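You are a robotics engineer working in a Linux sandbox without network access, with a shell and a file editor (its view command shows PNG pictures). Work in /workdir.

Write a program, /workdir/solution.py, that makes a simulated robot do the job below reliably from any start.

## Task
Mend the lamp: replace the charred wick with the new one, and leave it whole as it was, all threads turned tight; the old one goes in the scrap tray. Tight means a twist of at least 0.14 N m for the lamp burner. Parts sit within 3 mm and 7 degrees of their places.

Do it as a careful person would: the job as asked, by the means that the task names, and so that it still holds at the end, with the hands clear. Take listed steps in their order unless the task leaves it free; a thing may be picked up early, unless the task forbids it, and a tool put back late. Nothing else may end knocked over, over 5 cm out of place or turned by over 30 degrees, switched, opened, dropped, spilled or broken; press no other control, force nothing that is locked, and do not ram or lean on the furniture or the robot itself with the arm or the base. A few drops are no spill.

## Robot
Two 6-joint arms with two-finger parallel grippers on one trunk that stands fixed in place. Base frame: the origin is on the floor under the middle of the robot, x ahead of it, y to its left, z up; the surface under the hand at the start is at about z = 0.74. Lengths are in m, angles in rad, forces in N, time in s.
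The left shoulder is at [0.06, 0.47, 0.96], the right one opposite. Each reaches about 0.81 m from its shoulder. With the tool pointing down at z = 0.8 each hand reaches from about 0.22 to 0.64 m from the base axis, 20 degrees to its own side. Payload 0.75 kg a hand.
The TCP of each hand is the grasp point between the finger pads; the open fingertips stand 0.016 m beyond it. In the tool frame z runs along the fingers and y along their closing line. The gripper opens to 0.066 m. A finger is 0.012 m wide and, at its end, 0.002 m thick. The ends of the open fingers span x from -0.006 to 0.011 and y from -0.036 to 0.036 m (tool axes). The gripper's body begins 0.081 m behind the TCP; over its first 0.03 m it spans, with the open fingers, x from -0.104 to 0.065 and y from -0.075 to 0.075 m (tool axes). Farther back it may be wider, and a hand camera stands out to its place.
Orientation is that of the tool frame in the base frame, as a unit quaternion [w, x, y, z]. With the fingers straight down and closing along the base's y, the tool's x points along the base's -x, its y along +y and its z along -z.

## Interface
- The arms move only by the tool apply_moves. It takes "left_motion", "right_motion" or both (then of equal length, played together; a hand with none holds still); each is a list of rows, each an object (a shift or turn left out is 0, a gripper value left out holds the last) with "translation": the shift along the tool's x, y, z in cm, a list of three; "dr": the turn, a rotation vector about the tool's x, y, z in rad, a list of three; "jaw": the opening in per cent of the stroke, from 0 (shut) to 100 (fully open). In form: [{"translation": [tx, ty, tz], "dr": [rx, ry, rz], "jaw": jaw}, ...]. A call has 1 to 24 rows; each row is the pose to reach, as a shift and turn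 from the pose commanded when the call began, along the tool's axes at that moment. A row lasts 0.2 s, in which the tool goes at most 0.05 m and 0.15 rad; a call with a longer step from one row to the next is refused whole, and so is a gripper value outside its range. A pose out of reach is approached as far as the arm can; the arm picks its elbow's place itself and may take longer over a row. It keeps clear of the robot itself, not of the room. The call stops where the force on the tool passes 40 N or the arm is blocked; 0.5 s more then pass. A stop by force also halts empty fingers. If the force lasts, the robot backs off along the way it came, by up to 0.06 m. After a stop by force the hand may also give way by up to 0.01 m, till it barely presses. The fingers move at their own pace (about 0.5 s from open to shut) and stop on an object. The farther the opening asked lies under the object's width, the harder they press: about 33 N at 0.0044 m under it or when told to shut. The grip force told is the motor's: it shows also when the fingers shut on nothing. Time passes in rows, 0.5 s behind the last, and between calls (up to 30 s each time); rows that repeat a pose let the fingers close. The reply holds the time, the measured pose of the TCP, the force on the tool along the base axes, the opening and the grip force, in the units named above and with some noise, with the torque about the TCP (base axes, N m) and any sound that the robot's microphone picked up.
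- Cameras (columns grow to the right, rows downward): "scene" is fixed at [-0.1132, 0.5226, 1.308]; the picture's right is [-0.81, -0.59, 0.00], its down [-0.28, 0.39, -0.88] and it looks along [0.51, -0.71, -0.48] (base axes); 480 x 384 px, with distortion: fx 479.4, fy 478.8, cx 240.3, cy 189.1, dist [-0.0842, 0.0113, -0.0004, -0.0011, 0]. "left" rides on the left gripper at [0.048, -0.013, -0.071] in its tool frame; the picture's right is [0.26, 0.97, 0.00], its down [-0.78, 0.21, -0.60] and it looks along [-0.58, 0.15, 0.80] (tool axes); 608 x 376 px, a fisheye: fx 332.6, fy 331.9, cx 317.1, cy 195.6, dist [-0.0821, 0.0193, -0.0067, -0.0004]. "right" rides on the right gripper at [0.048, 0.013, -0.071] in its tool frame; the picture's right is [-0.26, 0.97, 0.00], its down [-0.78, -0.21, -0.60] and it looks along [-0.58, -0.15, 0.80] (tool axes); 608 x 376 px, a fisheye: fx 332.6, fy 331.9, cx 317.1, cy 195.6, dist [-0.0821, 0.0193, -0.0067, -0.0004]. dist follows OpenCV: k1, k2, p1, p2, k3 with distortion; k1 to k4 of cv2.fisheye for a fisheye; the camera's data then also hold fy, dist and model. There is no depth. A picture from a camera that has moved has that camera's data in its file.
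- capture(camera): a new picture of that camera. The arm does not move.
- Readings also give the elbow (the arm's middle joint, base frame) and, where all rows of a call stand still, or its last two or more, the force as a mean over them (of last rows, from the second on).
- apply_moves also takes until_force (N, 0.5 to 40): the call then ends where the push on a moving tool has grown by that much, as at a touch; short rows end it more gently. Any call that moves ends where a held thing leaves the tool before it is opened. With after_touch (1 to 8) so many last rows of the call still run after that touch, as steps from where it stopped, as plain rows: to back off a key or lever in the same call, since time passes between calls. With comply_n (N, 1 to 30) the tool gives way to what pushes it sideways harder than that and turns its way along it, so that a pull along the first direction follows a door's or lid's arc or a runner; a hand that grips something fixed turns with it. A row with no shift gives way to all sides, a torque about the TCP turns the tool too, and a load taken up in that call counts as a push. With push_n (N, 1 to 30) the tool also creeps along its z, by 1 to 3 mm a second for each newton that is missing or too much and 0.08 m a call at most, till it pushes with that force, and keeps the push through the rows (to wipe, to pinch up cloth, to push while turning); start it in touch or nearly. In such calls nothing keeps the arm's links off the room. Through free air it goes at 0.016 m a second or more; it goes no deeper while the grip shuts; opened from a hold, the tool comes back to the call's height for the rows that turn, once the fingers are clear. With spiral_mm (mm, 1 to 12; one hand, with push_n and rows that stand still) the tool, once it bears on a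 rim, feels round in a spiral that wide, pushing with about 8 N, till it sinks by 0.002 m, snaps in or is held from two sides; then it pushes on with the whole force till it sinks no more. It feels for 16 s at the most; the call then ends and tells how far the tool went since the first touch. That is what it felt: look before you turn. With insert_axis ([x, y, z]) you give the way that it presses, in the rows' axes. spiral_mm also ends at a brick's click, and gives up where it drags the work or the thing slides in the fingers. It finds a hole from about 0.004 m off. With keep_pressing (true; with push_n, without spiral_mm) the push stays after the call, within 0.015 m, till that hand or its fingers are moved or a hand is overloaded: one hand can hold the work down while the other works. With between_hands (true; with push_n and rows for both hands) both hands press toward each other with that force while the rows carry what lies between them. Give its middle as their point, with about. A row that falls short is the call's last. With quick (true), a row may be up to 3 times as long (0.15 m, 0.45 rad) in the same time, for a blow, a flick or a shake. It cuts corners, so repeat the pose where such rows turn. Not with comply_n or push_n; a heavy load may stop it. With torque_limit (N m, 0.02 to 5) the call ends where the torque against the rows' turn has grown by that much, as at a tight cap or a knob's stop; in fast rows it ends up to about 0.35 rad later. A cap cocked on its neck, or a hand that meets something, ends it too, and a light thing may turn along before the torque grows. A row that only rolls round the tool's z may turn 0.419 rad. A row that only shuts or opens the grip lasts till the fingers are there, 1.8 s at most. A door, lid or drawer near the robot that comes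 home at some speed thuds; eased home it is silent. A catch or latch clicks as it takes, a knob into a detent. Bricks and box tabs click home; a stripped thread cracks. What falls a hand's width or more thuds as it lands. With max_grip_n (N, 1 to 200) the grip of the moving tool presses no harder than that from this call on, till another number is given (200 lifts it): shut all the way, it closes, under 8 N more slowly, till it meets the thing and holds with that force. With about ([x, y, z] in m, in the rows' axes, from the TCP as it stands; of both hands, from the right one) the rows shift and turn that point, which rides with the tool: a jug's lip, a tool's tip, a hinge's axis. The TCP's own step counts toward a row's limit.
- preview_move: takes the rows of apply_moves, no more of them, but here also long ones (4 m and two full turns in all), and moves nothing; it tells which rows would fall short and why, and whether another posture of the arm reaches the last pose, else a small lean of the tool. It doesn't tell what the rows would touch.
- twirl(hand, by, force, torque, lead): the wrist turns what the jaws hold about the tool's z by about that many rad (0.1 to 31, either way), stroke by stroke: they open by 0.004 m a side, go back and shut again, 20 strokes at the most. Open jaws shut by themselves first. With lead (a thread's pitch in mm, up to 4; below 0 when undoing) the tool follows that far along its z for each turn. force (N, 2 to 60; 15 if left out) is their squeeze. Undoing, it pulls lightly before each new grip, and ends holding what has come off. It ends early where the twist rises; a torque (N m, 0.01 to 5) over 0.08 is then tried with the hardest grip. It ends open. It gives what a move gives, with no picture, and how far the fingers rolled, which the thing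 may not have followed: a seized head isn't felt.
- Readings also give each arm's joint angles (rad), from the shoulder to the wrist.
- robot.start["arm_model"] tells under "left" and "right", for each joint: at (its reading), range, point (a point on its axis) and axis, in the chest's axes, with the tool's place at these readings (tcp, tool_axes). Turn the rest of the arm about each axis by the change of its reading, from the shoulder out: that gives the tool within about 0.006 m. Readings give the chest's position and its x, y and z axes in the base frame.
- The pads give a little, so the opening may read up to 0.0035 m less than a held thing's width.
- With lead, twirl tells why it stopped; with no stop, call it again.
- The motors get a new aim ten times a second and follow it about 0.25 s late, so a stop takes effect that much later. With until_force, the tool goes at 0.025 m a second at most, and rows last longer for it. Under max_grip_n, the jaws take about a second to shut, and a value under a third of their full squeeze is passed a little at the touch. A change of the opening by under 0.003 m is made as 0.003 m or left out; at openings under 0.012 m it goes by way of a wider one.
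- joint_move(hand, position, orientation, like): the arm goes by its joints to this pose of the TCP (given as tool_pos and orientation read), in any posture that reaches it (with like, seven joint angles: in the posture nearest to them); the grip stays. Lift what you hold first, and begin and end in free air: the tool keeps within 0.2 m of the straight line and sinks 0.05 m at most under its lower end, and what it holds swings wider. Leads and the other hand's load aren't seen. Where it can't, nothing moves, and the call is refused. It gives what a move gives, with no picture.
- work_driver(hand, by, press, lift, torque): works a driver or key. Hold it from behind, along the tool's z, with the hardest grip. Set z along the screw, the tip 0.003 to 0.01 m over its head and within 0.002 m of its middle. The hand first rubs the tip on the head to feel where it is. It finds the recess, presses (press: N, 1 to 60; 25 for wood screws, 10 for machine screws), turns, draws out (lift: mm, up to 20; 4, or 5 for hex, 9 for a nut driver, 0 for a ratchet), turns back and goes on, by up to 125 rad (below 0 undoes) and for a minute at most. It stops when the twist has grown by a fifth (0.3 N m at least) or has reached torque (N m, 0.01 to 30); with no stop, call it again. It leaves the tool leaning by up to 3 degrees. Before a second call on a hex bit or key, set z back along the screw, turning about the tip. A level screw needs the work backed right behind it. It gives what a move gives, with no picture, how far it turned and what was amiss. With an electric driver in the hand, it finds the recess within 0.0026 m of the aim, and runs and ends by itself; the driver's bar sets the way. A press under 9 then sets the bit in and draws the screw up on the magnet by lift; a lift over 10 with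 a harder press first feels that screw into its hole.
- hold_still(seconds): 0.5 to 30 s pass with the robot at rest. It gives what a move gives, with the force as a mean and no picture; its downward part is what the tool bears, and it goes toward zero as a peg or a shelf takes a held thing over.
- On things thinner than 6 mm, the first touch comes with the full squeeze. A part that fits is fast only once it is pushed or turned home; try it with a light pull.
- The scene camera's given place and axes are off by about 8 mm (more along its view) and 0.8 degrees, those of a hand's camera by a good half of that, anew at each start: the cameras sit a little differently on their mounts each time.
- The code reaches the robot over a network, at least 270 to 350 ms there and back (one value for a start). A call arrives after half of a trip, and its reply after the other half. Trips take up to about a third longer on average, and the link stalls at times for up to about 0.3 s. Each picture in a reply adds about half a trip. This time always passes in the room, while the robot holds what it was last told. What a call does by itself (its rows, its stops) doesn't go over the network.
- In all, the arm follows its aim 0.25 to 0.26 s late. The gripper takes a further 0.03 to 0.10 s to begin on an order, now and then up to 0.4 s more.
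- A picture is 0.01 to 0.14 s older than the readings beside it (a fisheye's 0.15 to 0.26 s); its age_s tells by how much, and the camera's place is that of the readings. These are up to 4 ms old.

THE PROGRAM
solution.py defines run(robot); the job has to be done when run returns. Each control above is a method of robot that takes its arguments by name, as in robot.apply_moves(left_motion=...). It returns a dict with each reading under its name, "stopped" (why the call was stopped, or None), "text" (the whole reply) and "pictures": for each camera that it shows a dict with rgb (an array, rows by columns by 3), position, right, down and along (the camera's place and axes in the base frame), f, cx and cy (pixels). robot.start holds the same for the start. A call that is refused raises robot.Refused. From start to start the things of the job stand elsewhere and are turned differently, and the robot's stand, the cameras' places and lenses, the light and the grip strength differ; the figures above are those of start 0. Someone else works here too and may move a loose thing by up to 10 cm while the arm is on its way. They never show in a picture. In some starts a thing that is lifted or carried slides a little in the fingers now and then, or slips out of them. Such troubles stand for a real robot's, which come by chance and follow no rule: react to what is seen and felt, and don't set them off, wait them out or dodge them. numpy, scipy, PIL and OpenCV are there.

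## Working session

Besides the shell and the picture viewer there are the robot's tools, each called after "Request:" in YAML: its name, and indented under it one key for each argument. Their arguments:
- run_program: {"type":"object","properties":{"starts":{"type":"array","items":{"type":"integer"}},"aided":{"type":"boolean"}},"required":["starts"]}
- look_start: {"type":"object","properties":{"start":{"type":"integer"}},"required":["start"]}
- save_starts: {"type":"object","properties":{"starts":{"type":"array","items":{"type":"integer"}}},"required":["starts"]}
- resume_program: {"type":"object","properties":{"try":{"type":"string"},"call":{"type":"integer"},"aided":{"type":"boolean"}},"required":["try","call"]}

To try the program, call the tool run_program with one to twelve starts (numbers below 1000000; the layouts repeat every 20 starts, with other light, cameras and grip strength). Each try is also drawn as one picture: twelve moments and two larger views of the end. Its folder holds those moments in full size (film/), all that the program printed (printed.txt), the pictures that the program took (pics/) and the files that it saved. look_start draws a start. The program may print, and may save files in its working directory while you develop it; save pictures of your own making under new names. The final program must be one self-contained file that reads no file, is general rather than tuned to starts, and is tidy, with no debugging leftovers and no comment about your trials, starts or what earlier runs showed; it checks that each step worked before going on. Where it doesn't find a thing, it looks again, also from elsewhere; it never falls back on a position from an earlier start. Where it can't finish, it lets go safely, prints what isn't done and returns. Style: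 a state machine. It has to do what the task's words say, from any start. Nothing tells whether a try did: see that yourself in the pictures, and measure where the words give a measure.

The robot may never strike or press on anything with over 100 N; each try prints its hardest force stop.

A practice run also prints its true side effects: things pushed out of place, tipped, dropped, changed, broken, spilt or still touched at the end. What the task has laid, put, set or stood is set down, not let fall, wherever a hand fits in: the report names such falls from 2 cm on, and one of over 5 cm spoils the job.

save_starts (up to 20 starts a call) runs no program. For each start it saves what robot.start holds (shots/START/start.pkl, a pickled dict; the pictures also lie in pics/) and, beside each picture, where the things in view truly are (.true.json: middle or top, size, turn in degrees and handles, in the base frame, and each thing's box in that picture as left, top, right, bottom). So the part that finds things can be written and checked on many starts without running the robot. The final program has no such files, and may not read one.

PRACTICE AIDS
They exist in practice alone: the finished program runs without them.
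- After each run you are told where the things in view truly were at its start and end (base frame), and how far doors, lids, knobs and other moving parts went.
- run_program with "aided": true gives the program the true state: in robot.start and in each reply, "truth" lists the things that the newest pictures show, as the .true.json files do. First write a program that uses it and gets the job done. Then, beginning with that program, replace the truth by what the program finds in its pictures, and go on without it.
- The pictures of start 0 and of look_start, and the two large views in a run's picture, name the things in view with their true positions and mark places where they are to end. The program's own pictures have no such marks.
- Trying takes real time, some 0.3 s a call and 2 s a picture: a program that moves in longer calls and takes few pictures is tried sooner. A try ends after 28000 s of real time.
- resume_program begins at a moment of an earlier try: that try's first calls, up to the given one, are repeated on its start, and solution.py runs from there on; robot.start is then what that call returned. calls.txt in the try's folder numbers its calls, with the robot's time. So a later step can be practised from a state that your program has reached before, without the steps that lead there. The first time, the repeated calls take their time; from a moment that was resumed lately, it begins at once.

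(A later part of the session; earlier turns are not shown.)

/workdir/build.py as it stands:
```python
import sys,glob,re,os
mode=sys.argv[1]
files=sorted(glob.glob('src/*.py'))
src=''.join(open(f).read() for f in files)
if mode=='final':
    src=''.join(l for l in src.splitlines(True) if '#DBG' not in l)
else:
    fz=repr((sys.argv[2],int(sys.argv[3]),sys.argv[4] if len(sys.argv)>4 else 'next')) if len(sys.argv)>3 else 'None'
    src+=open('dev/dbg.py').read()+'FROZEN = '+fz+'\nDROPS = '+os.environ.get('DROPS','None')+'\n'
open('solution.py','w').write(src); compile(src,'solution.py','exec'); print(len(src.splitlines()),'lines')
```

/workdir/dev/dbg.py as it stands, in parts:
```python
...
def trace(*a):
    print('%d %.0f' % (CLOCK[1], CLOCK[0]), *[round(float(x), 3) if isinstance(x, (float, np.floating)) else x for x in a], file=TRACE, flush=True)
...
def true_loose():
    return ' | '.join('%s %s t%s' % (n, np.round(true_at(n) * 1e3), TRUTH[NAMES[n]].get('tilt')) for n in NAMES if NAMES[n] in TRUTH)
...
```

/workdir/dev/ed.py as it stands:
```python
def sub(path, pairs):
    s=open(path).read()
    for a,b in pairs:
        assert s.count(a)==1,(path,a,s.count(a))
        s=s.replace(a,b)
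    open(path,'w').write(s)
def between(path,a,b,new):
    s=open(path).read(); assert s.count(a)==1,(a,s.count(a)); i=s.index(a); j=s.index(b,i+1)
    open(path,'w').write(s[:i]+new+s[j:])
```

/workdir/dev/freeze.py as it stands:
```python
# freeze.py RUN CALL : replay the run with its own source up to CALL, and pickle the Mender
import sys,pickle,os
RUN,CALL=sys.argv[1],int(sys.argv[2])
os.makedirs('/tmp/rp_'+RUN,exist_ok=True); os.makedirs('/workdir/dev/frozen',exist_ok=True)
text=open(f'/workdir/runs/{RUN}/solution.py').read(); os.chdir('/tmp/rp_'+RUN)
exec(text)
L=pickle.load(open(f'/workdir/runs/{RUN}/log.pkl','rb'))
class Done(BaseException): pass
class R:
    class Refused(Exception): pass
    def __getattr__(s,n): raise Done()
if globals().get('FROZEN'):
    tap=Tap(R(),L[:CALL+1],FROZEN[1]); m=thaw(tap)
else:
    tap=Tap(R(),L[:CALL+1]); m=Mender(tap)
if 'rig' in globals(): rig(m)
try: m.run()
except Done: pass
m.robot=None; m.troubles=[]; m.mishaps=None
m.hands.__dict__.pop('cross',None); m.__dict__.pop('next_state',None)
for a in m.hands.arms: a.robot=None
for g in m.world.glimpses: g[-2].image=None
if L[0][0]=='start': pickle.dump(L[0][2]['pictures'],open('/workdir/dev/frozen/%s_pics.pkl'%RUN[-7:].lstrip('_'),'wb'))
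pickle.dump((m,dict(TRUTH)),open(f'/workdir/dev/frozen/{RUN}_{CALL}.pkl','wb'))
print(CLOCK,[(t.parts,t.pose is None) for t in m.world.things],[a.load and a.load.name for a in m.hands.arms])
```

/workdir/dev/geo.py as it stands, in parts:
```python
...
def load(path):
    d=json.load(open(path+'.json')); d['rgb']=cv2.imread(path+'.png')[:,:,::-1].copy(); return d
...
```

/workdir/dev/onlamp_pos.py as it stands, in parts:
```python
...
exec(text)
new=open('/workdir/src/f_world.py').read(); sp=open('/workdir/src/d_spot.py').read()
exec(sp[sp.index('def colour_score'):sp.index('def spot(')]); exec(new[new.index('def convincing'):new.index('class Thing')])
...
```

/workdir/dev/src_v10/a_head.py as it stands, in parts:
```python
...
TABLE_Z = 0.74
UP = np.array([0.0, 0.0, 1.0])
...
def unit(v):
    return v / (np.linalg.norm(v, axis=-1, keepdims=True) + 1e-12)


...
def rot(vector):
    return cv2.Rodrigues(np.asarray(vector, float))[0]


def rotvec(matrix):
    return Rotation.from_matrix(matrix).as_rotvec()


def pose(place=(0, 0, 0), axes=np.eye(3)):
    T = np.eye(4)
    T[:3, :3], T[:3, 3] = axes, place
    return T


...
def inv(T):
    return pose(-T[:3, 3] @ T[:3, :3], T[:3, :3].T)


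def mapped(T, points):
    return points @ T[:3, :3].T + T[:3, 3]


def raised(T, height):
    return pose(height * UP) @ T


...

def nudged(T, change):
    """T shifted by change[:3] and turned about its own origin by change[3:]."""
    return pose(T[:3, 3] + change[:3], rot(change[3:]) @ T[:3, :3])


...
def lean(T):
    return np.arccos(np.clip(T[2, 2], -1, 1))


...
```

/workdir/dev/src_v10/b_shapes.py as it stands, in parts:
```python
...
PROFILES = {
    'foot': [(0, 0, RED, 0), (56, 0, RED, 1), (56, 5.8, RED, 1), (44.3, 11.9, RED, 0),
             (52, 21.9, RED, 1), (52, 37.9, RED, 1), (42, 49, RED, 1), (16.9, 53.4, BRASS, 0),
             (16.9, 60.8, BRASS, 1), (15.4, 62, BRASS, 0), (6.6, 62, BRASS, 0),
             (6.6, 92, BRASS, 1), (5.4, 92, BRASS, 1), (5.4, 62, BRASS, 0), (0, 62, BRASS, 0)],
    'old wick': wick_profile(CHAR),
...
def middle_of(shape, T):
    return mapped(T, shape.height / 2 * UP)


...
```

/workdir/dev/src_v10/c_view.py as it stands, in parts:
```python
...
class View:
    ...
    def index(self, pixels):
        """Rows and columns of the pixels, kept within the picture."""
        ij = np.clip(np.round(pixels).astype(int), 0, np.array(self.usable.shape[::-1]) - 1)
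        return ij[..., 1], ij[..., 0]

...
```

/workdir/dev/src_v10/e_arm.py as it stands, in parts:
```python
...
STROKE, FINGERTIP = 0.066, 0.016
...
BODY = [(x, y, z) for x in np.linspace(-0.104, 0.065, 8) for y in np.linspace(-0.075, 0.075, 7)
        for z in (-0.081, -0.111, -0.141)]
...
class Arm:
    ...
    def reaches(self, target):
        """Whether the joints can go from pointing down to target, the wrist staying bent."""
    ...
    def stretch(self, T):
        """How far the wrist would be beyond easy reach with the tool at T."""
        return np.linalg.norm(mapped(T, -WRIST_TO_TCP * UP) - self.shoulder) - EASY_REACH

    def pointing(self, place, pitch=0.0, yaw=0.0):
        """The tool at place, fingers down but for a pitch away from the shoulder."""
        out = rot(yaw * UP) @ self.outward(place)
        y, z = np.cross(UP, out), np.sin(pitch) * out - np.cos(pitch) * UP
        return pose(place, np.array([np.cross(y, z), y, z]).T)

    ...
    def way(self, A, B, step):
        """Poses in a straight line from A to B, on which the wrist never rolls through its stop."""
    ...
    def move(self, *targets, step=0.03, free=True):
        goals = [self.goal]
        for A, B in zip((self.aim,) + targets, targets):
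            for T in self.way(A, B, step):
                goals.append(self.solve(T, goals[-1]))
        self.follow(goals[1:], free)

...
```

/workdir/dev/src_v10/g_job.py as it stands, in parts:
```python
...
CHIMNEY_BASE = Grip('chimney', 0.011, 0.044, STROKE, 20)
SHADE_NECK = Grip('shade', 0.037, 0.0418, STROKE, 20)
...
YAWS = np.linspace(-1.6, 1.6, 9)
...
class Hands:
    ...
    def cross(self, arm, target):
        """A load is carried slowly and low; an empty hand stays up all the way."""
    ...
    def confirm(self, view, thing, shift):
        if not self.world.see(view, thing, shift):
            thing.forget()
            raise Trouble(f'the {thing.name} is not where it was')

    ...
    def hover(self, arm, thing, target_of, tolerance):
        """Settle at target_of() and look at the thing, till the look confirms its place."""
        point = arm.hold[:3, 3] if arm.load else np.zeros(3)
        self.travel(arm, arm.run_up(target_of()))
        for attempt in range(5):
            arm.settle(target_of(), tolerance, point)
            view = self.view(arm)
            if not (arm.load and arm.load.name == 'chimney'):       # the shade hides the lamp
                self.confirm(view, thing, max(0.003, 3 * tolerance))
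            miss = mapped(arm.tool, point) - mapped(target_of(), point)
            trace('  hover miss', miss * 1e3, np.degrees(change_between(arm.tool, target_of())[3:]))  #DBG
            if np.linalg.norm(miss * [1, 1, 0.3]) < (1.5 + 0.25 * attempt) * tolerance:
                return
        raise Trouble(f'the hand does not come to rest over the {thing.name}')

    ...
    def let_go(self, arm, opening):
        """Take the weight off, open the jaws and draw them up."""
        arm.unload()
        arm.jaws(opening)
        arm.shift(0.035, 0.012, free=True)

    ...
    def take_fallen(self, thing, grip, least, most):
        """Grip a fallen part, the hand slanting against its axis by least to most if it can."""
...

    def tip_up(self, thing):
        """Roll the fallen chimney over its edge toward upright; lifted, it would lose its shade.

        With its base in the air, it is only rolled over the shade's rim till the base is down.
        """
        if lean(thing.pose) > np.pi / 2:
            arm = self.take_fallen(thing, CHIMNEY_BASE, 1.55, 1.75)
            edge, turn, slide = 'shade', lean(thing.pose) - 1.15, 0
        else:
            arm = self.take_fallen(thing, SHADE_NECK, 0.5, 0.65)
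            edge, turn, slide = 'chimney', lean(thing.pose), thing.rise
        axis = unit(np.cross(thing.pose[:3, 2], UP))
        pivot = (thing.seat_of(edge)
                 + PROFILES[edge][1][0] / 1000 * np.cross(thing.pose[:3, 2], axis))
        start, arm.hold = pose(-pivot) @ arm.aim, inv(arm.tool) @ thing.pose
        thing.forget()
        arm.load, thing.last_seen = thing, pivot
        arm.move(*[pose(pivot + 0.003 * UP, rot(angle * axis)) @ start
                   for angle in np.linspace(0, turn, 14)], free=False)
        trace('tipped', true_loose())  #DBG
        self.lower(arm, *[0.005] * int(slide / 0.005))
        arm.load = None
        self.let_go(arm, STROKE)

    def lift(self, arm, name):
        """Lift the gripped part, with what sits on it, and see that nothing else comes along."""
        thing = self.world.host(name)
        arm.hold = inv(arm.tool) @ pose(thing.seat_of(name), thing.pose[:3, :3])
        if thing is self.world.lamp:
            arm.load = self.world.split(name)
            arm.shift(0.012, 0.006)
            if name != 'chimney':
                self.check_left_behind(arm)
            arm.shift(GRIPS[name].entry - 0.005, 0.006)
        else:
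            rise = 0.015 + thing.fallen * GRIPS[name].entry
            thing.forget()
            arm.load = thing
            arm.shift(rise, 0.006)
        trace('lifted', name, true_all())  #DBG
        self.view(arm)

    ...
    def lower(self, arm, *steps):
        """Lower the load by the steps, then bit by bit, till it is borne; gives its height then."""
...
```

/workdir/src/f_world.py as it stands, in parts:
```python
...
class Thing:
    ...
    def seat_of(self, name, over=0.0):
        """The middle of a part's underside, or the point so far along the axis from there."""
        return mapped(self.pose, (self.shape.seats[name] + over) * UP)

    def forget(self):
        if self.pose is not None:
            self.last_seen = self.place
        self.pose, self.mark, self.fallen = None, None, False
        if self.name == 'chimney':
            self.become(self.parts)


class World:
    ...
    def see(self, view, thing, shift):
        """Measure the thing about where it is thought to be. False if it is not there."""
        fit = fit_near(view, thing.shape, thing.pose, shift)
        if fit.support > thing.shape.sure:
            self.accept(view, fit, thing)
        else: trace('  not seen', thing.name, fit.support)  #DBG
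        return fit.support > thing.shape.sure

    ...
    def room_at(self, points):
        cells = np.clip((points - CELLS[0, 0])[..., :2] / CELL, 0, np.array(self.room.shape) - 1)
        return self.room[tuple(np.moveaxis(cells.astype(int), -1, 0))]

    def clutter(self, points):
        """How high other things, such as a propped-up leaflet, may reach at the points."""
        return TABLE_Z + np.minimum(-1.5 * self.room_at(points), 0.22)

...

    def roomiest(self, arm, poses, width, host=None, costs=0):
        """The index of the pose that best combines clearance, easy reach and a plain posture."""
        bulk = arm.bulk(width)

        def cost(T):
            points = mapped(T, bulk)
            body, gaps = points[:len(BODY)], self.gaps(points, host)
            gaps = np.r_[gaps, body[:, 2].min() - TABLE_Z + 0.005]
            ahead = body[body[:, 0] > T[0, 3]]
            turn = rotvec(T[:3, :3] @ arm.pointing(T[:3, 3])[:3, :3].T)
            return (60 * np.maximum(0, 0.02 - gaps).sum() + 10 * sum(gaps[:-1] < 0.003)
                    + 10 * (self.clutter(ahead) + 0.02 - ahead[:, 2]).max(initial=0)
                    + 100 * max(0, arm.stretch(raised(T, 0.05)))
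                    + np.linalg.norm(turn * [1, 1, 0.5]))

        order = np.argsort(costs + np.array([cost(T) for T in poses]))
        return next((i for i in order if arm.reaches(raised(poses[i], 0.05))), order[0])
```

```bash
cd /workdir && cat dev/dbg.py && cat src/c_view.py src/d_spot.py
```

```text
# ---- development only
import pickle, os, time as _time
np.set_printoptions(precision=2, suppress=True, linewidth=200)
TRUTH, LOG, CLOCK = {}, [], [0.0, 0, 0]
NAMES = {'foot': 'paraffin lamp foot', 'old wick': 'charred wick', 'new wick': 'new wick', 'burner': 'lamp burner',
         'chimney': 'lamp chimney', 'shade': 'lamp shade', 'tray': 'scrap tray'}
TRACE = open('trace.txt', 'w')
def trace(*a):
    print('%d %.0f' % (CLOCK[1], CLOCK[0]), *[round(float(x), 3) if isinstance(x, (float, np.floating)) else x for x in a], file=TRACE, flush=True)
def true_at(n):
    t = TRUTH.get(NAMES[n])
    return np.array(t['centre'][:2] + [t['foot_top_z'][0]]) if t else np.full(3, np.nan)
def true_all():
    f = true_at('foot'); out = 'foot %s y%s t%s' % (np.round(f * 1e3), TRUTH.get(NAMES['foot'], {}).get('yaw'), TRUTH.get(NAMES['foot'], {}).get('tilt'))
    for n in ('old wick', 'new wick', 'burner', 'chimney', 'shade'):
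        if NAMES[n] in TRUTH and np.linalg.norm((true_at(n) - f)[:2]) < 0.03:
            t = TRUTH[NAMES[n]]
            out += ' | %s %s t%s' % (n[:3], np.round((true_at(n) - f - [0, 0, SEATS[n]]) * 1e3), t['tilt']) + (' y%s' % t['yaw'] if n == 'burner' else '')
    return out
def true_loose():
    return ' | '.join('%s %s t%s' % (n, np.round(true_at(n) * 1e3), TRUTH[NAMES[n]].get('tilt')) for n in NAMES if NAMES[n] in TRUTH)
def save_room(room, cost, barred):
    im = np.dstack([np.clip(room * 3000 + 60, 0, 255) * (room > 0), ~barred * np.clip(255 - 600 * (cost - cost[~barred].min()), 40, 255), (room <= 0) * 60]).astype(np.uint8)
    cv2.imwrite('room%d.png' % CLOCK[1], cv2.resize(im[::-1, ::-1], None, fx=3, fy=3, interpolation=cv2.INTER_NEAREST))
class Tap:
    def __init__(s, robot, replay=None, first=0):
        s.robot = robot; s.Refused = robot.Refused; s.replay = list(replay or [])[first:]
        LOG.extend([('skip', {}, {})] * first)
        s.start = s.take('start', {}, s.replay.pop(0)[2] if s.replay else robot.start)
    def take(s, name, kw, r):
        t = r.get('truth', [])
        for x in (t if isinstance(t, list) else t['things']): TRUTH[x['name']] = x
        CLOCK[0] = r.get('time_s', CLOCK[0]); CLOCK[1] = len(LOG); LOG.append((name, kw, r)); return r
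    def __getattr__(s, name):
        def call(**kw):
            if s.replay:
                n, k, r = s.replay.pop(0); assert n == name, (len(LOG), n, name); return s.take(name, kw, r)
            return s.take(name, kw, getattr(s.robot, name)(**kw))
        return call
def thaw(tap):
    class U(pickle.Unpickler):
        def find_class(s, mod, name): return globals()[name] if mod == '__main__' else super().find_class(mod, name)
    m, truth = U(open('/workdir/dev/frozen/%s_%d.pkl' % FROZEN[:2], 'rb')).load()
    TRUTH.update({**truth, **TRUTH}); m.robot = tap
    for a in m.hands.arms: a.robot = tap
    for k, v in dict(rng=np.random.default_rng(0), unrest=0.0).items(): m.hands.__dict__.setdefault(k, v)
    for i, g in enumerate(m.world.glimpses):
        if len(g) == 4:
            g[2].__class__ = Sight; g[2].arm, g[2].q = g[:2]; m.world.glimpses[i] = g[2:]
    if 'pictures' not in tap.start or len(tap.start['pictures']) < 3: tap.start = {**tap.start, 'pictures': pickle.load(open('/workdir/dev/frozen/%s_pics.pkl' % FROZEN[0][-7:].lstrip('_'), 'rb'))}
    for a in m.hands.arms:
        if FROZEN[2] == 'recover' and a.load and abs(a.width - tap.start[a.name + '_gripper_width']) > 0.002:
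            a.note(tap.start); a.goal = a.command = a.q
    m.world.map_room(); m.troubles = [None]; m.missed = []
    for t in m.world.things: t.become(t.parts, t.rise if hasattr(t, 'rise') else t.undone * LEAD)
    m.first_look = getattr(m, FROZEN[2]) if FROZEN[2] != 'next' else m.next_state
    return m
def rig(m):
    """Practice only: open the jaws part way through the n-th carry of a part, with a tilt."""
    if not DROPS: return
    key = int(abs(m.hands.arms[0].mount[0, 3]) * 1e7)
    plan = [list(d) for d in DROPS[key % len(DROPS)]]; trace('RIG', plan)
    hands = m.hands
    shifts = [d for d in plan if d[0] == 'shift']; next0 = m.next_state
    def next_state():
        state = next0()
        for d in list(shifts):
            if state.__name__ == d[1]:
                shifts.remove(d); t = m.world.host(d[2]); t.pose = pose([d[3], d[4], 0]) @ t.pose; t.mark = None; trace('SHIFTED', d)
        return state
    if shifts: m.next_state = next_state
    def cross(arm, target):
        for d in plan:
            if arm.load and arm.load.name == d[0] and distance(target[:3, 3], arm.aim[:3, 3]) > 0.07:
                d[1] -= 1
                if d[1] == 0:
                    move = arm.move
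                    def cut(*T, **kw):
                        del arm.move
                        n = max(1, int(len(T) * d[2])); move(*T[:n], **kw)
                        if d[3]: move(raised(nudged(arm.aim, np.r_[0, 0, 0, d[3] * arm.aim[:3, 1]]), d[4]))
                        arm.jaws(STROKE); arm.jaws(0, 10); trace('DROPPED', d, arm.tool[:3, 3])
                        if len(d) > 5:
                            arm.robot.hold_still(seconds=3); arm.jaws(STROKE); arm.robot.capture(camera='scene'); arm.robot.capture(camera=arm.name)
                            trace('LANDED', true_loose()); raise SystemExit
                        raise Halted('dropped on purpose')
                    arm.move = cut
        Hands.cross(hands, arm, target)
    hands.cross = cross
def run(robot):
    try:
        m = thaw(Tap(robot, None, FROZEN[1])) if FROZEN else Mender(Tap(robot))
        rig(m); m.run()
    except SystemExit: pass
    except Exception:
        import traceback; print(traceback.format_exc())
    finally:
        pickle.dump(LOG, open('log.pkl', 'wb')); trace('END', true_all(), true_loose())


# ---------------------------------------------------------------- pictures

# A finger in mm in the tool frame, y counted from its pad: three edges to calibrate on (each
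# with its number of points and the side on which the finger lies), and two hulls that hold it.
FINGER_EDGES = [((7.77, -0.07, 16), (-2.02, -0.07, 16), np.linspace(0.2, 0.8, 8), 1),
                ((-2.02, -0.07, 16), (-22.2, 5.56, -40), np.linspace(0.04, 1, 36), 1),
                ((7.77, 2.11, 16), (15.04, 17.67, -20), np.linspace(0.04, 1, 30), -1)]
FINGER_HULLS = [
    [(7.8, 0, 16), (-2, 0, 16), (7.8, 2.2, 16), (-2, 2.2, 16), (-22.2, 5.6, -40), (15, 17.7, -20),
     (19, 26, -40), (19, 3, -40), (-22, 26, -40)],
    [(x, y, z) for x, z in ((14, -25), (26, -38), (30, -50), (-28, -55), (-22, -40))
     for y in (3, 30)]]


def on_finger(points_mm, width, side):
    return (np.array(points_mm) / 1000 + [0, width / 2, 0]) * [1, side, 1]


def sample(image, pixels):
    """The image's values at pixels, an array of shape (rows, columns, 2)."""
    return cv2.remap(image, pixels.astype(np.float32), None, cv2.INTER_LINEAR,
                     borderMode=cv2.BORDER_REPLICATE)


def best_peak(offsets, strength, weight):
    """For each row of strength, where its local peak of most weight lies, and its index."""
    peaks = np.zeros(strength.shape, bool)
    peaks[:, 1:-1] = (strength[:, 1:-1] >= strength[:, :-2]) & (strength[:, 1:-1] > strength[:, 2:])
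    rows = np.arange(len(strength))
    i = np.clip(np.argmax(np.where(peaks, weight, -1), 1), 1, len(offsets) - 2)
    a, b, c = (strength[rows, i + k] for k in (-1, 0, 1))
    fraction = np.clip(0.5 * (a - c) / np.minimum(a - 2 * b + c, -1e-6), -1, 1)
    return offsets[i] + 0.5 * fraction, (rows, i), peaks[rows, i]


class View:
    """A hand camera's picture. Points and rays are in the tool frame."""

    def __init__(self, picture, mount, width):
        self.image = np.asarray(picture['rgb'], np.float32)
        self.mount, self.width = mount, width
        self.focal = np.array([picture['f'], picture['fy']])
        self.centre = np.array([picture['cx'], picture['cy']])
        self.lens = np.r_[np.array(picture['dist'])[::-1], 1]
        self.usable = np.zeros(self.image.shape[:2], np.uint8)
        cv2.circle(self.usable, tuple(int(c) for c in self.centre), int(0.94 * picture['f']), 1, -1)
        self.usable[:3], self.usable[-3:], self.usable[:, :3], self.usable[:, -3:] = 0, 0, 0, 0
        for side in (-1, 1):
            for hull in FINGER_HULLS:
                corners = on_finger(hull, width, side)
                share = np.linspace(0, 1, 8)[:, None, None, None]
                self.hide((share * corners + (1 - share) * corners[:, None]).reshape(-1, 3))

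    def hide(self, points):
        """Leave out the part of the picture that the points span."""
        hull = cv2.convexHull(np.round(self.project(points)).astype(np.int32))
        cv2.fillConvexPoly(self.usable, hull, 0)
        cv2.polylines(self.usable, [hull], True, 0, 7)

    def hide_shape(self, shape, T):
        for band in shape.bands():
            self.hide(mapped(T, band))

    def index(self, pixels):
        """Rows and columns of the pixels, kept within the picture."""
        ij = np.clip(np.round(pixels).astype(int), 0, np.array(self.usable.shape[::-1]) - 1)
        return ij[..., 1], ij[..., 0]

    def free_ray(self):
        """The line of sight through the widest free part of the picture's upper, nearer half."""
        room = cv2.distanceTransform(self.usable, cv2.DIST_L2, 5)
        return self.rays(np.array(cv2.minMaxLoc(room[:160])[3]))

    def bent(self, angle):
        return angle * np.polyval(self.lens, angle * angle)

    def project(self, points):
        p = mapped(inv(self.mount), points)
        r = np.hypot(p[..., 0], p[..., 1]) + 1e-12
        scale = self.bent(np.minimum(np.arctan2(r, p[..., 2]), 1.4)) / r
        return p[..., :2] * scale[..., None] * self.focal + self.centre

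    def rays(self, pixels):
        m = (pixels - self.centre) / self.focal
        r = np.linalg.norm(m, axis=-1, keepdims=True) + 1e-12
        angles = np.linspace(0, 1.3, 300)
        angle = np.interp(r, self.bent(angles), angles)
        return np.concatenate([m * np.sin(angle) / r, np.cos(angle)], -1) @ self.mount[:3, :3].T

    def project_edges(self, points, tangents):
        """Pixels and normals in the picture of points on edges."""
        pixels = self.project(points)
        return pixels, unit(self.project(points + 1e-4 * tangents) - pixels)[:, ::-1] * [1, -1]

    def edge_motion(self, points, normals, pivot):
        """How edge points move across their edges as they are nudged about pivot."""
        pixels = self.project(points)
        push = np.stack([((self.project(points + 1e-6 * e) - pixels) * normals).sum(1) / 1e-6
                         for e in np.eye(3)], 1)
        return np.hstack([push, np.cross(points - pivot, push)])

    def across(self, pixels, normals, reach):
        """Offsets along the normals, and the colours a pixel before and behind each."""
        offsets = np.arange(-reach - 1, reach + 1.01, 0.5)
        line = pixels[:, None] + offsets[:, None] * normals[:, None]
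        aside = 1.2 * normals[:, None, ::-1] * [-1, 1]
        colours = sum(sample(self.image, line + k * aside) for k in (-1, 0, 1)) / 3
        return offsets[2:-2], colours[:, :-4], colours[:, 4:]


class Sight(View):
    """A view with the posture of the arm that took it."""

    def __init__(self, arm, reply):
        super().__init__(reply['pictures'][arm.name], arm.mount, arm.width)
        self.arm, self.q = arm, arm.q

    @property
    def tool(self):
        return self.arm.forward(self.q + self.arm.error)[0]


def calibrate_mount(picture, mount, width):
    """The camera's true pose on the hand, from where it sees the edges of the fingers."""
    points, tangents = [], []
    for side in (-1, 1):
        for a, b, shares, sense in FINGER_EDGES:
            a, b = on_finger([a, b], width, side)
            points += list(a + shares[:, None] * (b - a))
            tangents += [-side * sense * unit(b - a)] * len(shares)
    points, tangents = np.array(points), np.array(tangents)
    view = View(picture, mount, width)
    dark = ((view.image.max(-1) < 110) & (np.ptp(view.image, axis=-1) < 25)).astype(np.float32)
    normals = view.project_edges(points, tangents)[1]
    rng, shift = np.random.default_rng(0), np.zeros(3)
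    for spread, blur in ((0.005, 3), (0.0015, 1.5), (0.0005, 1)):
        soft, step = cv2.GaussianBlur(dark, (0, 0), blur), 1.5 * blur * normals
        shifts = shift + spread * rng.normal(size=(3000, 3))
        pixels = view.project(points - shifts[:, None])
        shift = shifts[(sample(soft, pixels - step) - sample(soft, pixels + step)).sum(1).argmax()]
    change, prior = np.r_[shift, 0, 0, 0], np.diag(np.repeat([0.004, 0.005], 3) ** -2)
    for reach, spread in ((8, 4), (5, 3), (4, 2), (3, 2), (3, 2)):
        view.mount = nudged(mount, change)
        pixels, normals = view.project_edges(points, tangents)
        offsets, inner, outer = view.across(pixels, normals, reach)
        strength = (np.linalg.norm(outer - inner, axis=-1) * (inner.max(-1) < 130)
                    * (outer.sum(-1) > inner.sum(-1) - 10))
        miss, at, found = best_peak(offsets, strength, np.minimum(strength, 60)
                                    * np.exp(-0.5 * (offsets / spread) ** 2))
        weight = 4 * found * (strength[at] > 20) / (1 + (4 * miss / spread) ** 2)
        motion = -view.edge_motion(points, normals, view.mount[:3, 3])
        change += np.linalg.solve(motion.T * weight @ motion + prior,
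                                  motion.T @ (weight * miss) - prior @ change)
    return nudged(mount, change)


# ---------------------------------------------------------------- measuring by edges

Fit = namedtuple('Fit', 'pose information support')


def log_colour(colours):
    logs = np.log(colours + 15.0)
    return logs - 0.75 * logs.mean(-1, keepdims=True)


def expected_edges(view, shape, T):
    """Pixels, normals, colour steps and motion of the edges that shape shows at pose T."""
    eye = mapped(inv(T), view.mount[:3, 3])
    step = 3 * np.linalg.norm(eye - shape.height / 2 * UP) / view.focal[0]
    points, tangents = shape.outline(eye, step)
    points = mapped(T, points)
    pixels, normals = view.project_edges(points, tangents @ T[:3, :3].T)
    seen = view.usable[view.index(pixels)] > 0
    points, pixels, normals = points[seen], pixels[seen], normals[seen]
    before, behind = (shape.cast(eye, view.rays(pixels + k * normals) @ T[:3, :3])[1]
                      for k in (-1.2, 1.2))
    steps = log_colour(COLOURS[behind]) - log_colour(COLOURS[before])
    return pixels, normals, steps, view.edge_motion(points, normals, T[:3, 3])


def edge_evidence(view, pixels, normals, steps, reach):
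    """Along each normal: offsets, contrast, and how well it suits the expected edge (0 to 1)."""
    offsets, a, b = view.across(pixels, normals, reach)
    contrast = np.linalg.norm(b - a, axis=-1)
    relative = contrast / ((a + b).mean(-1) / 2 + 40)
    likeness = (unit(log_colour(b) - log_colour(a)) * unit(steps)[:, None]).sum(-1)
    likeness = np.where(steps.any(1)[:, None], np.clip(2 * likeness, 0, 1), 0.6)
    return offsets, contrast, likeness * relative ** 2 / (relative ** 2 + 0.04)


def measure(view, shape, guess, covariance):
    """Fit the shape's outline to the picture, starting at guess. Its support is 0 to 1."""
    rng, prior = np.random.default_rng(0), np.linalg.inv(covariance)
    change, unseen = np.zeros(6), Fit(guess, None, 0.0)
    for scale in (1.0, 0.1):
        edges = expected_edges(view, shape, nudged(guess, change))
        if len(edges[0]) < 30:
            return unseen
        some = rng.permutation(len(edges[0]))[:400]
        pixels, normals, steps, motion = (e[some] for e in edges)
        search, best = scale * covariance, np.zeros(6)
        spread = np.sqrt((motion @ search * motion).sum(1).mean())
        offsets, _, evidence = edge_evidence(view, pixels, normals, steps,
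                                             int(np.clip(3.5 * spread, 6, 50)))
        for count in [1500] + [600] * 6:
            spread = np.sqrt((motion @ search * motion).sum(1).mean())
            soft = gaussian_filter1d(evidence, max(1.0, 0.5 * spread), axis=1)
            soft[:, [0, -1]] = 0
            tries = best + rng.normal(size=(count, 6)) @ np.linalg.cholesky(search).T
            at = np.clip(np.round(2 * (tries @ motion.T - offsets[0])), 0, len(offsets) - 1)
            score = (soft[np.arange(len(pixels)), at.astype(int)].mean(1)
                     - 0.002 * ((change + tries) @ prior * (change + tries)).sum(1))
            elite = tries[np.argsort(-score)[:25]]
            best, search = elite[:8].mean(0), 1.5 * np.cov(elite.T) + 0.1 * search
        change += best
    for spread in (2.0, 1.5, 1.0, 1.0):
        pixels, normals, steps, motion = expected_edges(view, shape, nudged(guess, change))
        if len(pixels) < 30:
            return unseen
        offsets, contrast, evidence = edge_evidence(view, pixels, normals, steps, 4)
        miss, at, found = best_peak(offsets, contrast,
                                    evidence * np.exp(-0.5 * (offsets / spread) ** 2))
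        weight = found * evidence[at] / (1 + (2 * miss / spread) ** 2)
        information = motion.T * weight @ motion / 4
        change += np.linalg.solve(information + prior,
                                  motion.T @ (weight * miss) / 4 - prior @ change)
    return Fit(nudged(guess, change), information, weight.mean())


# ---------------------------------------------------------------- spotting by colours

def grid(xs, ys):
    """Points at table height, as an array of shape (len(xs), len(ys), 3)."""
    return np.stack(np.meshgrid(xs, ys, [TABLE_Z], indexing='ij'), -1)[:, :, 0]


TILE = 0.05
TILES = grid(np.arange(0.175, 0.7, TILE), np.arange(-0.425, 0.5, TILE)).reshape(-1, 3)


def ramp(x, zero, one):
    return np.clip((x - zero) / (one - zero), 0, 1)


def likenesses(view):
    """For each material, how much each pixel looks like it. The blue table sets the balance."""
    r, g, b = np.moveaxis(view.image + 6, -1, 0)
    logs = np.log([r / g, b / g, (r + g + b) / 3])
    table = (logs[1] - logs[0] > 0.2) & (logs[2] > 4.25) & (view.usable > 0)
    balance = np.median(logs[:, table], 1) if table.sum() > 500 else np.array([-0.18, 0.14, 5.0])
    red, blue, light = logs - balance[:, None, None]
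    table = ramp(red - blue, 0.24, 0.14) * ramp(np.abs(red + blue), 0.25, 0.15)
    grey = ramp(np.hypot(red - 0.22, blue + 0.2), 0.32, 0.18) * (1 - table)
    painted = [ramp(red, 0.4, 0.65) * ramp(blue, -0.65, -0.4),
               ramp(red, 0.1, -0.1) * ramp(blue, -0.2, -0.35)]
    brass = ramp(red, 0.1, 0.25) * ramp(blue, -0.27, -0.45)
    maps = np.array([table * ramp(light, -1.2, -0.8), *painted,
                     np.maximum(brass, 0.6 * (1 - table - sum(painted))),       # it may glare
                     grey * ramp(light, -0.9, -0.3),
                     ramp(red, 0.05, 0.2) * ramp(red, 0.8, 0.6) * ramp(light, -0.4, -0.8),
                     grey * ramp(light, -0.5, -0.1),
                     grey])
    return np.where(view.usable > 0, maps, 0.25)


def pattern(shape, eye):
    """Points that the shape shows to eye and a fringe of table round it, with their materials
    and the groups that they form: one for each material, and four for the fringe."""
    middle = shape.height / 2 * UP
    sight = middle - eye
    across = unit(np.cross(sight, [0.01, 0, 1]))
    half = 1.4 * np.hypot(shape.radius, shape.height / 2)
    u, v = np.mgrid[-half:half:25j, -half:half:25j].reshape(2, -1, 1)
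    rays = unit(sight + u * across + v * unit(np.cross(sight, across)))
    reach, materials = shape.cast(eye, rays)
    hit = np.isfinite(reach)
    near = cv2.dilate(hit.reshape(25, 25).astype(np.uint8), np.ones((5, 5), np.uint8)).ravel() > 0
    points = eye + rays * np.where(hit, reach, np.linalg.norm(sight))[:, None]
    groups = np.where(hit, materials, -(u > 0)[:, 0].astype(int) - 2 * (v > 0)[:, 0])[near]
    return points[near], materials[near], groups[:, None] == np.unique(groups)


def colour_score(view, shape, T):
    """How well the picture's colours suit the shape at pose T, whatever lies behind it."""
    seen = inv(view.tool) @ T
    points, materials, _ = pattern(shape, mapped(inv(seen), view.mount[:3, 3]))
    j, i = view.index(view.project(mapped(seen, points)))
    shown = (materials != TABLE) & (view.usable[j, i] > 0)
    return likenesses(view)[materials, j, i][shown].sum() / max(shown.sum(), 10)


def spot(view, maps, stances):
    """The best few scores and poses at which a thing suits the maps of the picture's colours.

    Each stance (a shape, and its pose on the origin) is tried on each tile that is not bare.
    """
    back, eye, found = inv(view.tool), mapped(view.tool, view.mount[:3, 3]), []
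    whole = stances[0][0]
    count = 12 if whole.radius < 0.03 else 7
    offsets = TILE * ((np.arange(count) + 0.5) / count - 0.5)
    shifts = grid(offsets, offsets).reshape(-1, 3) * [1, 1, 0]
    for centre in TILES[np.linalg.norm(TILES - eye, axis=1) < 0.6]:
        j, i = view.index(view.project(mapped(back, centre + shifts + whole.height / 2 * UP)))
        if not view.usable[j, i][maps[TABLE, j, i] < 0.6].any():
            continue
        for shape, stance in stances:
            T = pose(centre) @ stance
            points, materials, groups = pattern(shape, mapped(inv(T), eye))
            j, i = view.index(view.project(mapped(back, mapped(T, points) + shifts[:, None])))
            shares = maps[materials, j, i] @ groups / groups.sum(0)
            scores = np.exp(np.average(np.log(shares + 0.02), 1, np.sqrt(groups.sum(0))))
            found.append((scores.max(), pose(shifts[scores.argmax()]) @ T))
    return spread_out(found, whole)[:3]


def spread_out(entries, shape):
    """Entries of score and pose, best first, without those at the place of a better one."""
    kept = []
    for entry in sorted(entries, key=lambda entry: -entry[0]):
        if all(distance(middle_of(shape, entry[1]), middle_of(shape, other[1])) > 0.02
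               for other in kept):
            kept.append(entry)
    return kept
```

```bash
cd /workdir && python3 - <<'EOF'
exec(open('dev/ed.py').read())
sub('src/a_head.py',[('''def nudged(T, change):''','''def turn_about(point, vector):
    return pose(point, rot(vector)) @ pose(-point)


def nudged(T, change):''')])
s=open('src/f_world.py').read()
i=s.index('    def roomiest(')
s=s[:i]+'''    def cramp(self, arm, T, bulk, host=None):
        """How much the tool pose T lacks in clearance, easy reach and a plain posture."""
        points = mapped(T, bulk)
        body, gaps = points[:len(BODY)], self.gaps(points, host)
        gaps = np.r_[gaps, body[:, 2].min() - TABLE_Z + 0.005]
        ahead = body[body[:, 0] > T[0, 3]]
        turn = rotvec(T[:3, :3] @ arm.pointing(T[:3, 3])[:3, :3].T)
        return (60 * np.maximum(0, 0.02 - gaps).sum() + 10 * sum(gaps[:-1] < 0.003)
                + 10 * (self.clutter(ahead) + 0.02 - ahead[:, 2]).max(initial=0)
                + 100 * max(0, arm.stretch(raised(T, 0.05)))
                + np.linalg.norm(turn * [1, 1, 0.5]))

    def roomiest(self, arm, poses, width, host=None, costs=0):
        """The index of the least cramped pose that the arm reaches."""
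        bulk = arm.bulk(width)
        order = np.argsort(costs + np.array([self.cramp(arm, T, bulk, host) for T in poses]))
        return next((i for i in order if arm.reaches(raised(poses[i], 0.05))), order[0])
'''
open('src/f_world.py','w').write(s)
between('src/g_job.py','    def tip_up(self, thing):','    def lift(self, arm, name):','''    def tip_up(self, thing):
        """Roll the fallen chimney over its edge toward upright; lifted, it would lose its shade.

        With its base in the air, it is only rolled over the shade's rim till the base is down.
        """
        if lean(thing.pose) > np.pi / 2:
            arm = self.take_fallen(thing, CHIMNEY_BASE, 1.55, 1.75)
            edge, turn, slide = 'shade', lean(thing.pose) - 1.15, 0
        else:
            arm = self.take_fallen(thing, SHADE_NECK, 0.5, 0.65)
            edge, turn, slide = 'chimney', lean(thing.pose), thing.rise
        axis = unit(np.cross(thing.pose[:3, 2], UP))
        down = np.cross(thing.pose[:3, 2], axis) / 1000
        rim, pivot = (thing.seat_of(part) + PROFILES[part][1][0] * down for part in ('shade', edge))
        arm.load, arm.hold = thing, inv(arm.tool) @ thing.pose
        thing.forget()
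        thing.last_seen = rim
        self.swing_and_follow(arm, rim, [raised(turn_about(pivot, angle * axis) @ arm.aim, 0.003)
                                         for angle in np.linspace(0, turn, 14)])
        trace('tipped', true_loose())  #DBG
        self.lower(arm, *[0.005] * int(slide / 0.005))
        thing.last_seen, arm.load = middle_of(thing.shape, arm.tool @ arm.hold), None
        self.let_go(arm, STROKE)

    def swing_and_follow(self, arm, point, poses):
        """Swing the load round point to where there is most room for the poses, and follow them."""
        world, bulk, ways, costs = self.world, arm.bulk(STROKE), [], []
        for swing in YAWS[(np.abs(arm.yaw + YAWS) < 2.4) | (YAWS == 0)]:
            turns = [turn_about(point, angle * UP) for angle in np.arange(0, 1.01, 0.2) * swing]
            ways.append([turn @ poses[0] for turn in turns] + [turns[-1] @ T for T in poses[1:]])
            costs.append(np.mean([world.cramp(arm, T, bulk) for T in ways[-1]]) + 0.5 * abs(swing)
                         + 60 * max(0, 0.04 - world.room_at((ways[-1][-1] @ arm.hold)[:3, 3])))
        best = world.roomiest(arm, [way[-1] for way in ways], STROKE, None, costs)
        trace('swing', arm.yaw, YAWS[(np.abs(arm.yaw + YAWS) < 2.4) | (YAWS == 0)][best], np.array(costs), np.array([world.cramp(arm, w[-1], bulk) for w in ways]), [arm.reaches(raised(w[-1], 0.05)) for w in ways])  #DBG
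        arm.move(*ways[best], free=False)

''')
sub('src/g_job.py',[('''            if not (arm.load and arm.load.name == 'chimney'):       # the shade hides the lamp
                self.confirm(view, thing, max(0.003, 3 * tolerance))
''','''            if thing.fallen and thing.rise:                         # the shade may hide the chimney
                self.world.see(view, thing, 3 * tolerance)
            elif not (arm.load and arm.load.name == 'chimney'):     # the shade hides the lamp
                self.confirm(view, thing, max(0.003, 3 * tolerance))
''')])
EOF
python3 -c "
import numpy as np; print(np.linspace(-1.6,1.6,9)==0)"
grep -n "STATE stand_up\|TROUBLE\|tipped\|DROPPED" runs/051_start162/trace.txt | head -8 | cut -c1-330; grep -n "STATE stand_up\|TROUBLE\|tipped\|DROPPED" runs/051_start165/trace.txt | head -8| cut -c1-330; grep -n "STATE stand_up\|TROUBLE\|tipped\|DROPPED" runs/051_start169/trace.txt | head -8| cut -c1-330; ls dev/frozen | tail
```

```text
[False False False False  True False False False False]
273:347 559 DROPPED ['chimney', 0, 0.8, 0, 0] [0.33 0.14 0.97]
274:347 559 TROUBLE dropped on purpose foot [360. 170. 740.] y-90.0 t0 | new [0. 0. 0.] t0 | bur [0. 0. 0.] t0 y-168.0 foot [360. 170. 740.] t0 | old wick [345. -70. 744.] t0 | new wick [360. 170. 802.] t0 | burner [360. 170. 794.] t0 | chimney [236.  59. 721.] t128 | shade [215.  37. 696.] t134 | tray [344. -71. 740.] t0
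337:419 739 STATE stand_up
344:433 775 tipped foot [360. 170. 740.] t0 | old wick [345. -70. 744.] t0 | new wick [360. 170. 802.] t0 | burner [360. 170. 794.] t0 | chimney [273.  92. 740.] t66 | shade [267.  87. 719.] t66 | tray [344. -71. 740.] t0
353:447 803 STATE stand_up
360:461 838 tipped foot [360. 171. 740.] t0 | old wick [345. -70. 744.] t0 | new wick [360. 171. 802.] t0 | burner [360. 171. 794.] t0 | chimney [311. 113. 750.] t3 | shade [311. 116. 805.] t8 | tray [344. -71. 740.] t0
372:480 877 STATE stand_up
377:489 899 TROUBLE the chimney is not where it was foot [360. 171. 740.] y-91.0 t0 | new [0. 0. 0.] t0 | bur [0. 0. 0.] t0 y-169.0 foot [360. 171. 740.] t0 | old wick [345. -70. 744.] t0 | new wick [360. 171. 802.] t0 | burner [360. 171. 794.] t0 | chimney [253.  74. 724.] t62 | shade [233.  63. 717.] t68 | tray [344. -71. 740.
60:40 85 DROPPED ['chimney', 0, 0.38, 0, 0] [0.49 0.12 0.97]
61:40 85 TROUBLE dropped on purpose foot [460.  70. 740.] y-90.0 t0 | old [0. 0. 0.] t0 | bur [0. 0. 0.] t0 y-90.0 foot [460.  70. 740.] t0 | old wick [460.  70. 802.] t0 | new wick [ 465. -255.  740.] t0 | burner [460.  70. 794.] t0 | chimney [571. 218. 720.] t123 | shade [581. 242. 696.] t130 | tray [439. -54. 740.] t0
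80:65 142 STATE stand_up
87:78 173 TROUBLE the left hand cannot reach [0.54 0.13 0.79] foot [460.  70. 740.] y-90.0 t0 | old [0. 0. 0.] t0 | bur [0. 0. 0.] t0 y-90.0 foot [460.  70. 740.] t0 | old wick [460.  70. 802.] t0 | new wick [ 465. -255.  740.] t0 | burner [460.  70. 794.] t0 | chimney [574. 218. 720.] t122 | shade [584. 242. 696.] t130 | tray [
98:92 202 STATE stand_up
105:105 233 TROUBLE the left hand cannot reach [0.54 0.13 0.79] foot [460.  70. 740.] y-90.0 t0 | old [0. 0. 0.] t0 | bur [0. 0. 0.] t0 y-90.0 foot [460.  70. 740.] t0 | old wick [460.  70. 802.] t0 | new wick [ 465. -255.  740.] t0 | burner [460.  70. 794.] t0 | chimney [574. 218. 720.] t123 | shade [583. 242. 696.] t130 | tray
116:119 262 STATE stand_up
123:131 291 TROUBLE the left hand cannot reach [0.54 0.14 0.8 ] foot [460.  70. 740.] y-90.0 t0 | old [0. 0. 0.] t0 | bur [0. 0. 0.] t0 y-90.0 foot [460.  70. 740.] t0 | old wick [460.  70. 802.] t0 | new wick [ 465. -255.  740.] t0 | burner [460.  70. 794.] t0 | chimney [574. 218. 720.] t123 | shade [583. 243. 696.] t130 | tray
59:31 70 DROPPED ['chimney', 0, 0.38, 0, 0] [0.44 0.22 0.96]
60:31 70 TROUBLE dropped on purpose foot [410. 170. 740.] y-90.0 t0 | bur [0. 0. 0.] t0 y-90.0 foot [410. 170. 740.] t0 | new wick [490. -86. 740.] t0 | burner [410. 170. 794.] t0 | chimney [525. 333. 720.] t123 | shade [541. 353. 696.] t130 | tray [ 342. -155.  740.] t0
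122:103 261 STATE stand_up
130:117 297 TROUBLE stopped in row 3 (left hand): the force on the tool passed its limit at 40 N (the readings are from after the stop); the commanded pose is now the measured one foot [410. 170. 740.] y-90.0 t0 | old [-1.  0.  0.] t0 | bur [0. 0. 0.] t0 y-90.0 foot [410. 170. 740.] t0 | old wick [409. 170. 802.] t0 | new wick [
142:131 327 STATE stand_up
149:145 363 tipped foot [410. 170. 740.] t0 | old wick [409. 170. 802.] t0 | new wick [490. -86. 740.] t0 | burner [410. 170. 794.] t0 | chimney [458. 235. 739.] t2 | shade [460. 235. 791.] t4 | tray [ 342. -155.  740.] t0
start44_pics.pkl
start61_pics.pkl
start65_pics.pkl
start69_pics.pkl
start84_pics.pkl
tart115_pics.pkl
tart124_pics.pkl
tart136_pics.pkl
tart137_pics.pkl
tart152_pics.pkl
```

```bash
cd /workdir && (python3 dev/freeze.py 051_start162 419 & python3 dev/freeze.py 051_start165 65 & python3 dev/freeze.py 051_start169 103 & wait) && python3 build.py dev 051_start165 65 stand_up; grep -n "^ *65 \|^ *64 \|^ *66 " runs/051_start165/calls.txt | cut -c1-150
```

```text
move_chimney: dropped on purpose
[142.1, 65, 0] [(['foot', 'old wick', 'burner'], False), (['new wick'], False), (['tray'], False), (['chimney', 'shade'], False)] [None, None]
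move_chimney: dropped on purpose
[260.7, 103, 0] [(['foot', 'old wick', 'burner'], False), (['new wick'], False), (['tray'], False), (['chimney', 'shade'], False)] [None, None]
fit_chimney: dropped on purpose
[739.0, 419, 0] [(['foot', 'new wick', 'burner'], False), (['tray'], False), (['chimney', 'shade'], False), (['old wick'], False)] [None, None]
2092 lines
64:64 142.1 s apply_moves
65:65 142.4 s capture
66:66 149.4 s apply_moves
```

Request:
resume_program:
  try: "051_start165"
  call: 65
  aided: true

```text
start 165: the program ran to its end; ended at 1037 s after 310 calls; force stops 0; side effects: lamp chimney broken; picture: runs/052_start165/film.png
truly, at the start (base frame, m): new wick middle [0.465, -0.255, 0.756], turned -116.0 degrees; lamp chimney middle [0.46, 0.07, 0.872], turned -90.0 degrees; lamp shade middle [0.46, 0.07, 0.88], turned -90.0 degrees; lamp burner middle [0.46, 0.07, 0.81], turned -90.0 degrees; lamp scrap top [0.439, -0.054, 0.744], turned -166.0 degrees; paraffin lamp foot middle [0.46, 0.07, 0.786], turned -90.0 degrees; scrap tray middle [0.439, -0.054, 0.751], turned -166.0 degrees
truly, at the end (base frame, m): new wick middle [0.465, -0.255, 0.756], turned -116.0 degrees; lamp chimney middle [11.373, -1.156, -60.01], turned 126.0 degrees; lamp shade middle [0.451, 0.207, 0.761], turned -136.0 degrees; lamp burner middle [0.46, 0.07, 0.81], turned -90.0 degrees; charred wick middle [0.46, 0.069, 0.818], turned -90.0 degrees; lamp scrap top [0.439, -0.054, 0.744], turned -166.0 degrees; mould side middle [0.49, -0.418, 0.773], turned 180.0 degrees; mould side middle [0.49, -0.462, 0.773], turned 180.0 degrees; long divider middle [0.49, -0.509, 0.77], turned 0.0 degrees; clamping frame middle [0.402, -0.68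, 0.757], turned -90.0 degrees; paraffin lamp foot middle [0.46, 0.07, 0.786], turned -90.0 degrees
stand_up: nothing bears the chimney
search: the chimney is nowhere to be seen
Not done: the old wick is not seen in the tray; the new wick is not in; chimney and shade are not on.
```

```bash
cd /workdir && head -40 runs/052_start165/trace.txt | cut -c1-420
```

```text
65 142 STATE stand_up
70 152   seen l chimney 0.281 moved [ 2.54 -2.13] res [0. 0. 0.] [18.22 44.87] err [0.56 4.77] mark None
71 154 pick chimney left pitch, yaw [ 0.38 -1.43] of [-0.75  1.71]
74 162   settle [ 0.52 -0.01  0.37]
75 162   not seen chimney 0.198
75 162   hover miss [ 0.52 -0.01  0.37] [-0.06  0.07 -0.17]
78 167 closed chimney 0.043 [0.77 0.24 0.8 ] [ 1.04 -0.12  1.31] lift 1.8 foot [460.  70. 740.] y-90.0 t0 | old [0. 0. 0.] t0 | bur [0. 0. 0.] t0 y-90.0
78 167 swing -1.656 -0.4 [4.02 4.73 4.02 5.57 6.57 6.85] [12.88 16.73 12.44 16.06 18.67 19.02] [np.True_, False, False, False, False, False]
80 176 tipped foot [460.  70. 740.] t0 | old wick [460.  69. 802.] t0 | new wick [ 465. -255.  740.] t0 | burner [460.  70. 794.] t0 | chimney [548. 177. 737.] t62 | shade [553. 182. 721.] t62 | tray [439. -54. 740.] t0
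81 177   lower 3.0 height -0.938 off [ 7.87  3.99 14.09] lift 15.4 foot [460.  70. 740.] y-90.0 t0 | old [ 0. -1.  0.] t0 | bur [0. 0. 0.] t0 y-90.0
84 181 STATE search
88 191   hint chimney 0.805 [560.71 182.14] [540. 172.]
94 206   stance chimney 62 0.81 0.236 0.145 [553.57 182.14] [540. 172.]
94 206   stance chimney 62 0.81 0.169 0.198 [553.57 182.14] [540. 172.]
94 206   stance chimney 62 0.693 0.164 0.177 [532.14 189.29] [540. 172.]
94 206   hint chimney 0.77 [560.71 203.57] [540. 172.]
100 228   stance chimney 62 0.724 0.168 0.201 [539.29 189.29] [540. 172.]
100 228   hint chimney 0.752 [539.29 182.14] [540. 172.]
107 252   stance chimney 62 0.826 0.256 0.133 [560.71 182.14] [540. 172.]
107 252   stance chimney 62 0.826 0.339 0.218 [560.71 182.14] [540. 172.]
107 252   stance chimney 62 0.768 0.331 0.182 [546.43 196.43] [540. 172.]
107 252   seen l chimney 0.218 moved [-33.1    7.38] res [0. 0. 0.] [37.67 34.99] err [1.2  7.76] mark None
107 252   slide [[ 3.35  2.58 25.49 25.56 10.2  15.65 40.09 41.4 ]
 [-0.14  1.31  3.73  3.75  1.21  2.35  3.21  3.28]] foot [460.  70. 740.] t0 | old wick [460.  69. 802.] t0 | new wick [ 465. -255.  740.] t0 | burner [460.  70. 794.] t0 | chimney [540. 172. 723.] t68 | shade [571. 198. 715.] t78 | tray [439. -54. 740.] t0
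107 252 STATE stand_up
112 268   seen l chimney 0.465 moved [-3.01 -1.68] res [0. 0. 0.] [38.53 34.6 ] err [-0.87  5.65] mark None
113 270 pick shade left pitch, yaw [0.07 1.19] of [-0.75  1.19]
116 277   settle [ 0.73 -0.95  0.32]
117 277   not seen chimney 0.064
117 277   hover miss [ 0.73 -0.95  0.32] [ 0.12  0.09 -0.07]
120 283 closed shade 0.041 [-0.97 -0.1   0.39] [ 0.66  0.89 -0.34] lift 3.4 foot [460.  70. 740.] y-90.0 t0 | old [ 0. -1.  0.] t0 | bur [0. 0. 0.] t0 y-90.0
120 283 swing 1.246 -0.8 [ 2.64  1.2   1.07  1.75  8.17 10.6   8.32] [ 1.57  1.2   1.24 12.49 13.48 20.95 19.82] [np.True_, np.False_, np.True_, np.True_, np.True_, False, False]
122 292 tipped foot [460.  70. 740.] t0 | old wick [460.  69. 802.] t0 | new wick [ 465. -255.  740.] t0 | burner [460.  70. 794.] t0 | chimney [ 11373.  -1156. -60056.] t99 | shade [456. 212. 804.] t10 | tray [439. -54. 740.] t0
123 293   lower 5.0 height -6.315 off [-2.33  0.3  -0.51] lift 2.4 foot [460.  70. 740.] y-90.0 t0 | old [ 0. -1.  0.] t0 | bur [0. 0. 0.] t0 y-90.0
124 295   lower 5.0 height -12.077 off [-2.86  0.51 -1.2 ] lift 2.9 foot [460.  70. 740.] y-90.0 t0 | old [ 0. -1.  0.] t0 | bur [0. 0. 0.] t0 y-90.0
125 296   lower 5.0 height -16.639 off [-3.37  0.9  -0.75] lift 3.4 foot [460.  70. 740.] y-90.0 t0 | old [ 0. -1.  0.] t0 | bur [0. 0. 0.] t0 y-90.0
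126 297   lower 5.0 height -22.725 off [-4.1   1.27 -1.77] lift 3.9 foot [460.  70. 740.] y-90.0 t0 | old [ 0. -1.  0.] t0 | bur [0. 0. 0.] t0 y-90.0
127 299   lower 5.0 height -27.372 off [-4.64  1.45 -1.42] lift 3.2 foot [460.  70. 740.] y-90.0 t0 | old [ 0. -1.  0.] t0 | bur [0. 0. 0.] t0 y-90.0
128 300   lower 5.0 height -29.11 off [-1.28 -1.73  1.72] lift 4.4 foot [460.  70. 740.] y-90.0 t0 | old [ 0. -1.  0.] t0 | bur [0. 0. 0.] t0 y-90.0
129 301   lower 3.0 height -31.712 off [-0.79 -1.75  2.1 ] lift 4.5 foot [460.  70. 740.] y-90.0 t0 | old [ 0. -1.  0.] t0 | bur [0. 0. 0.] t0 y-90.0
```

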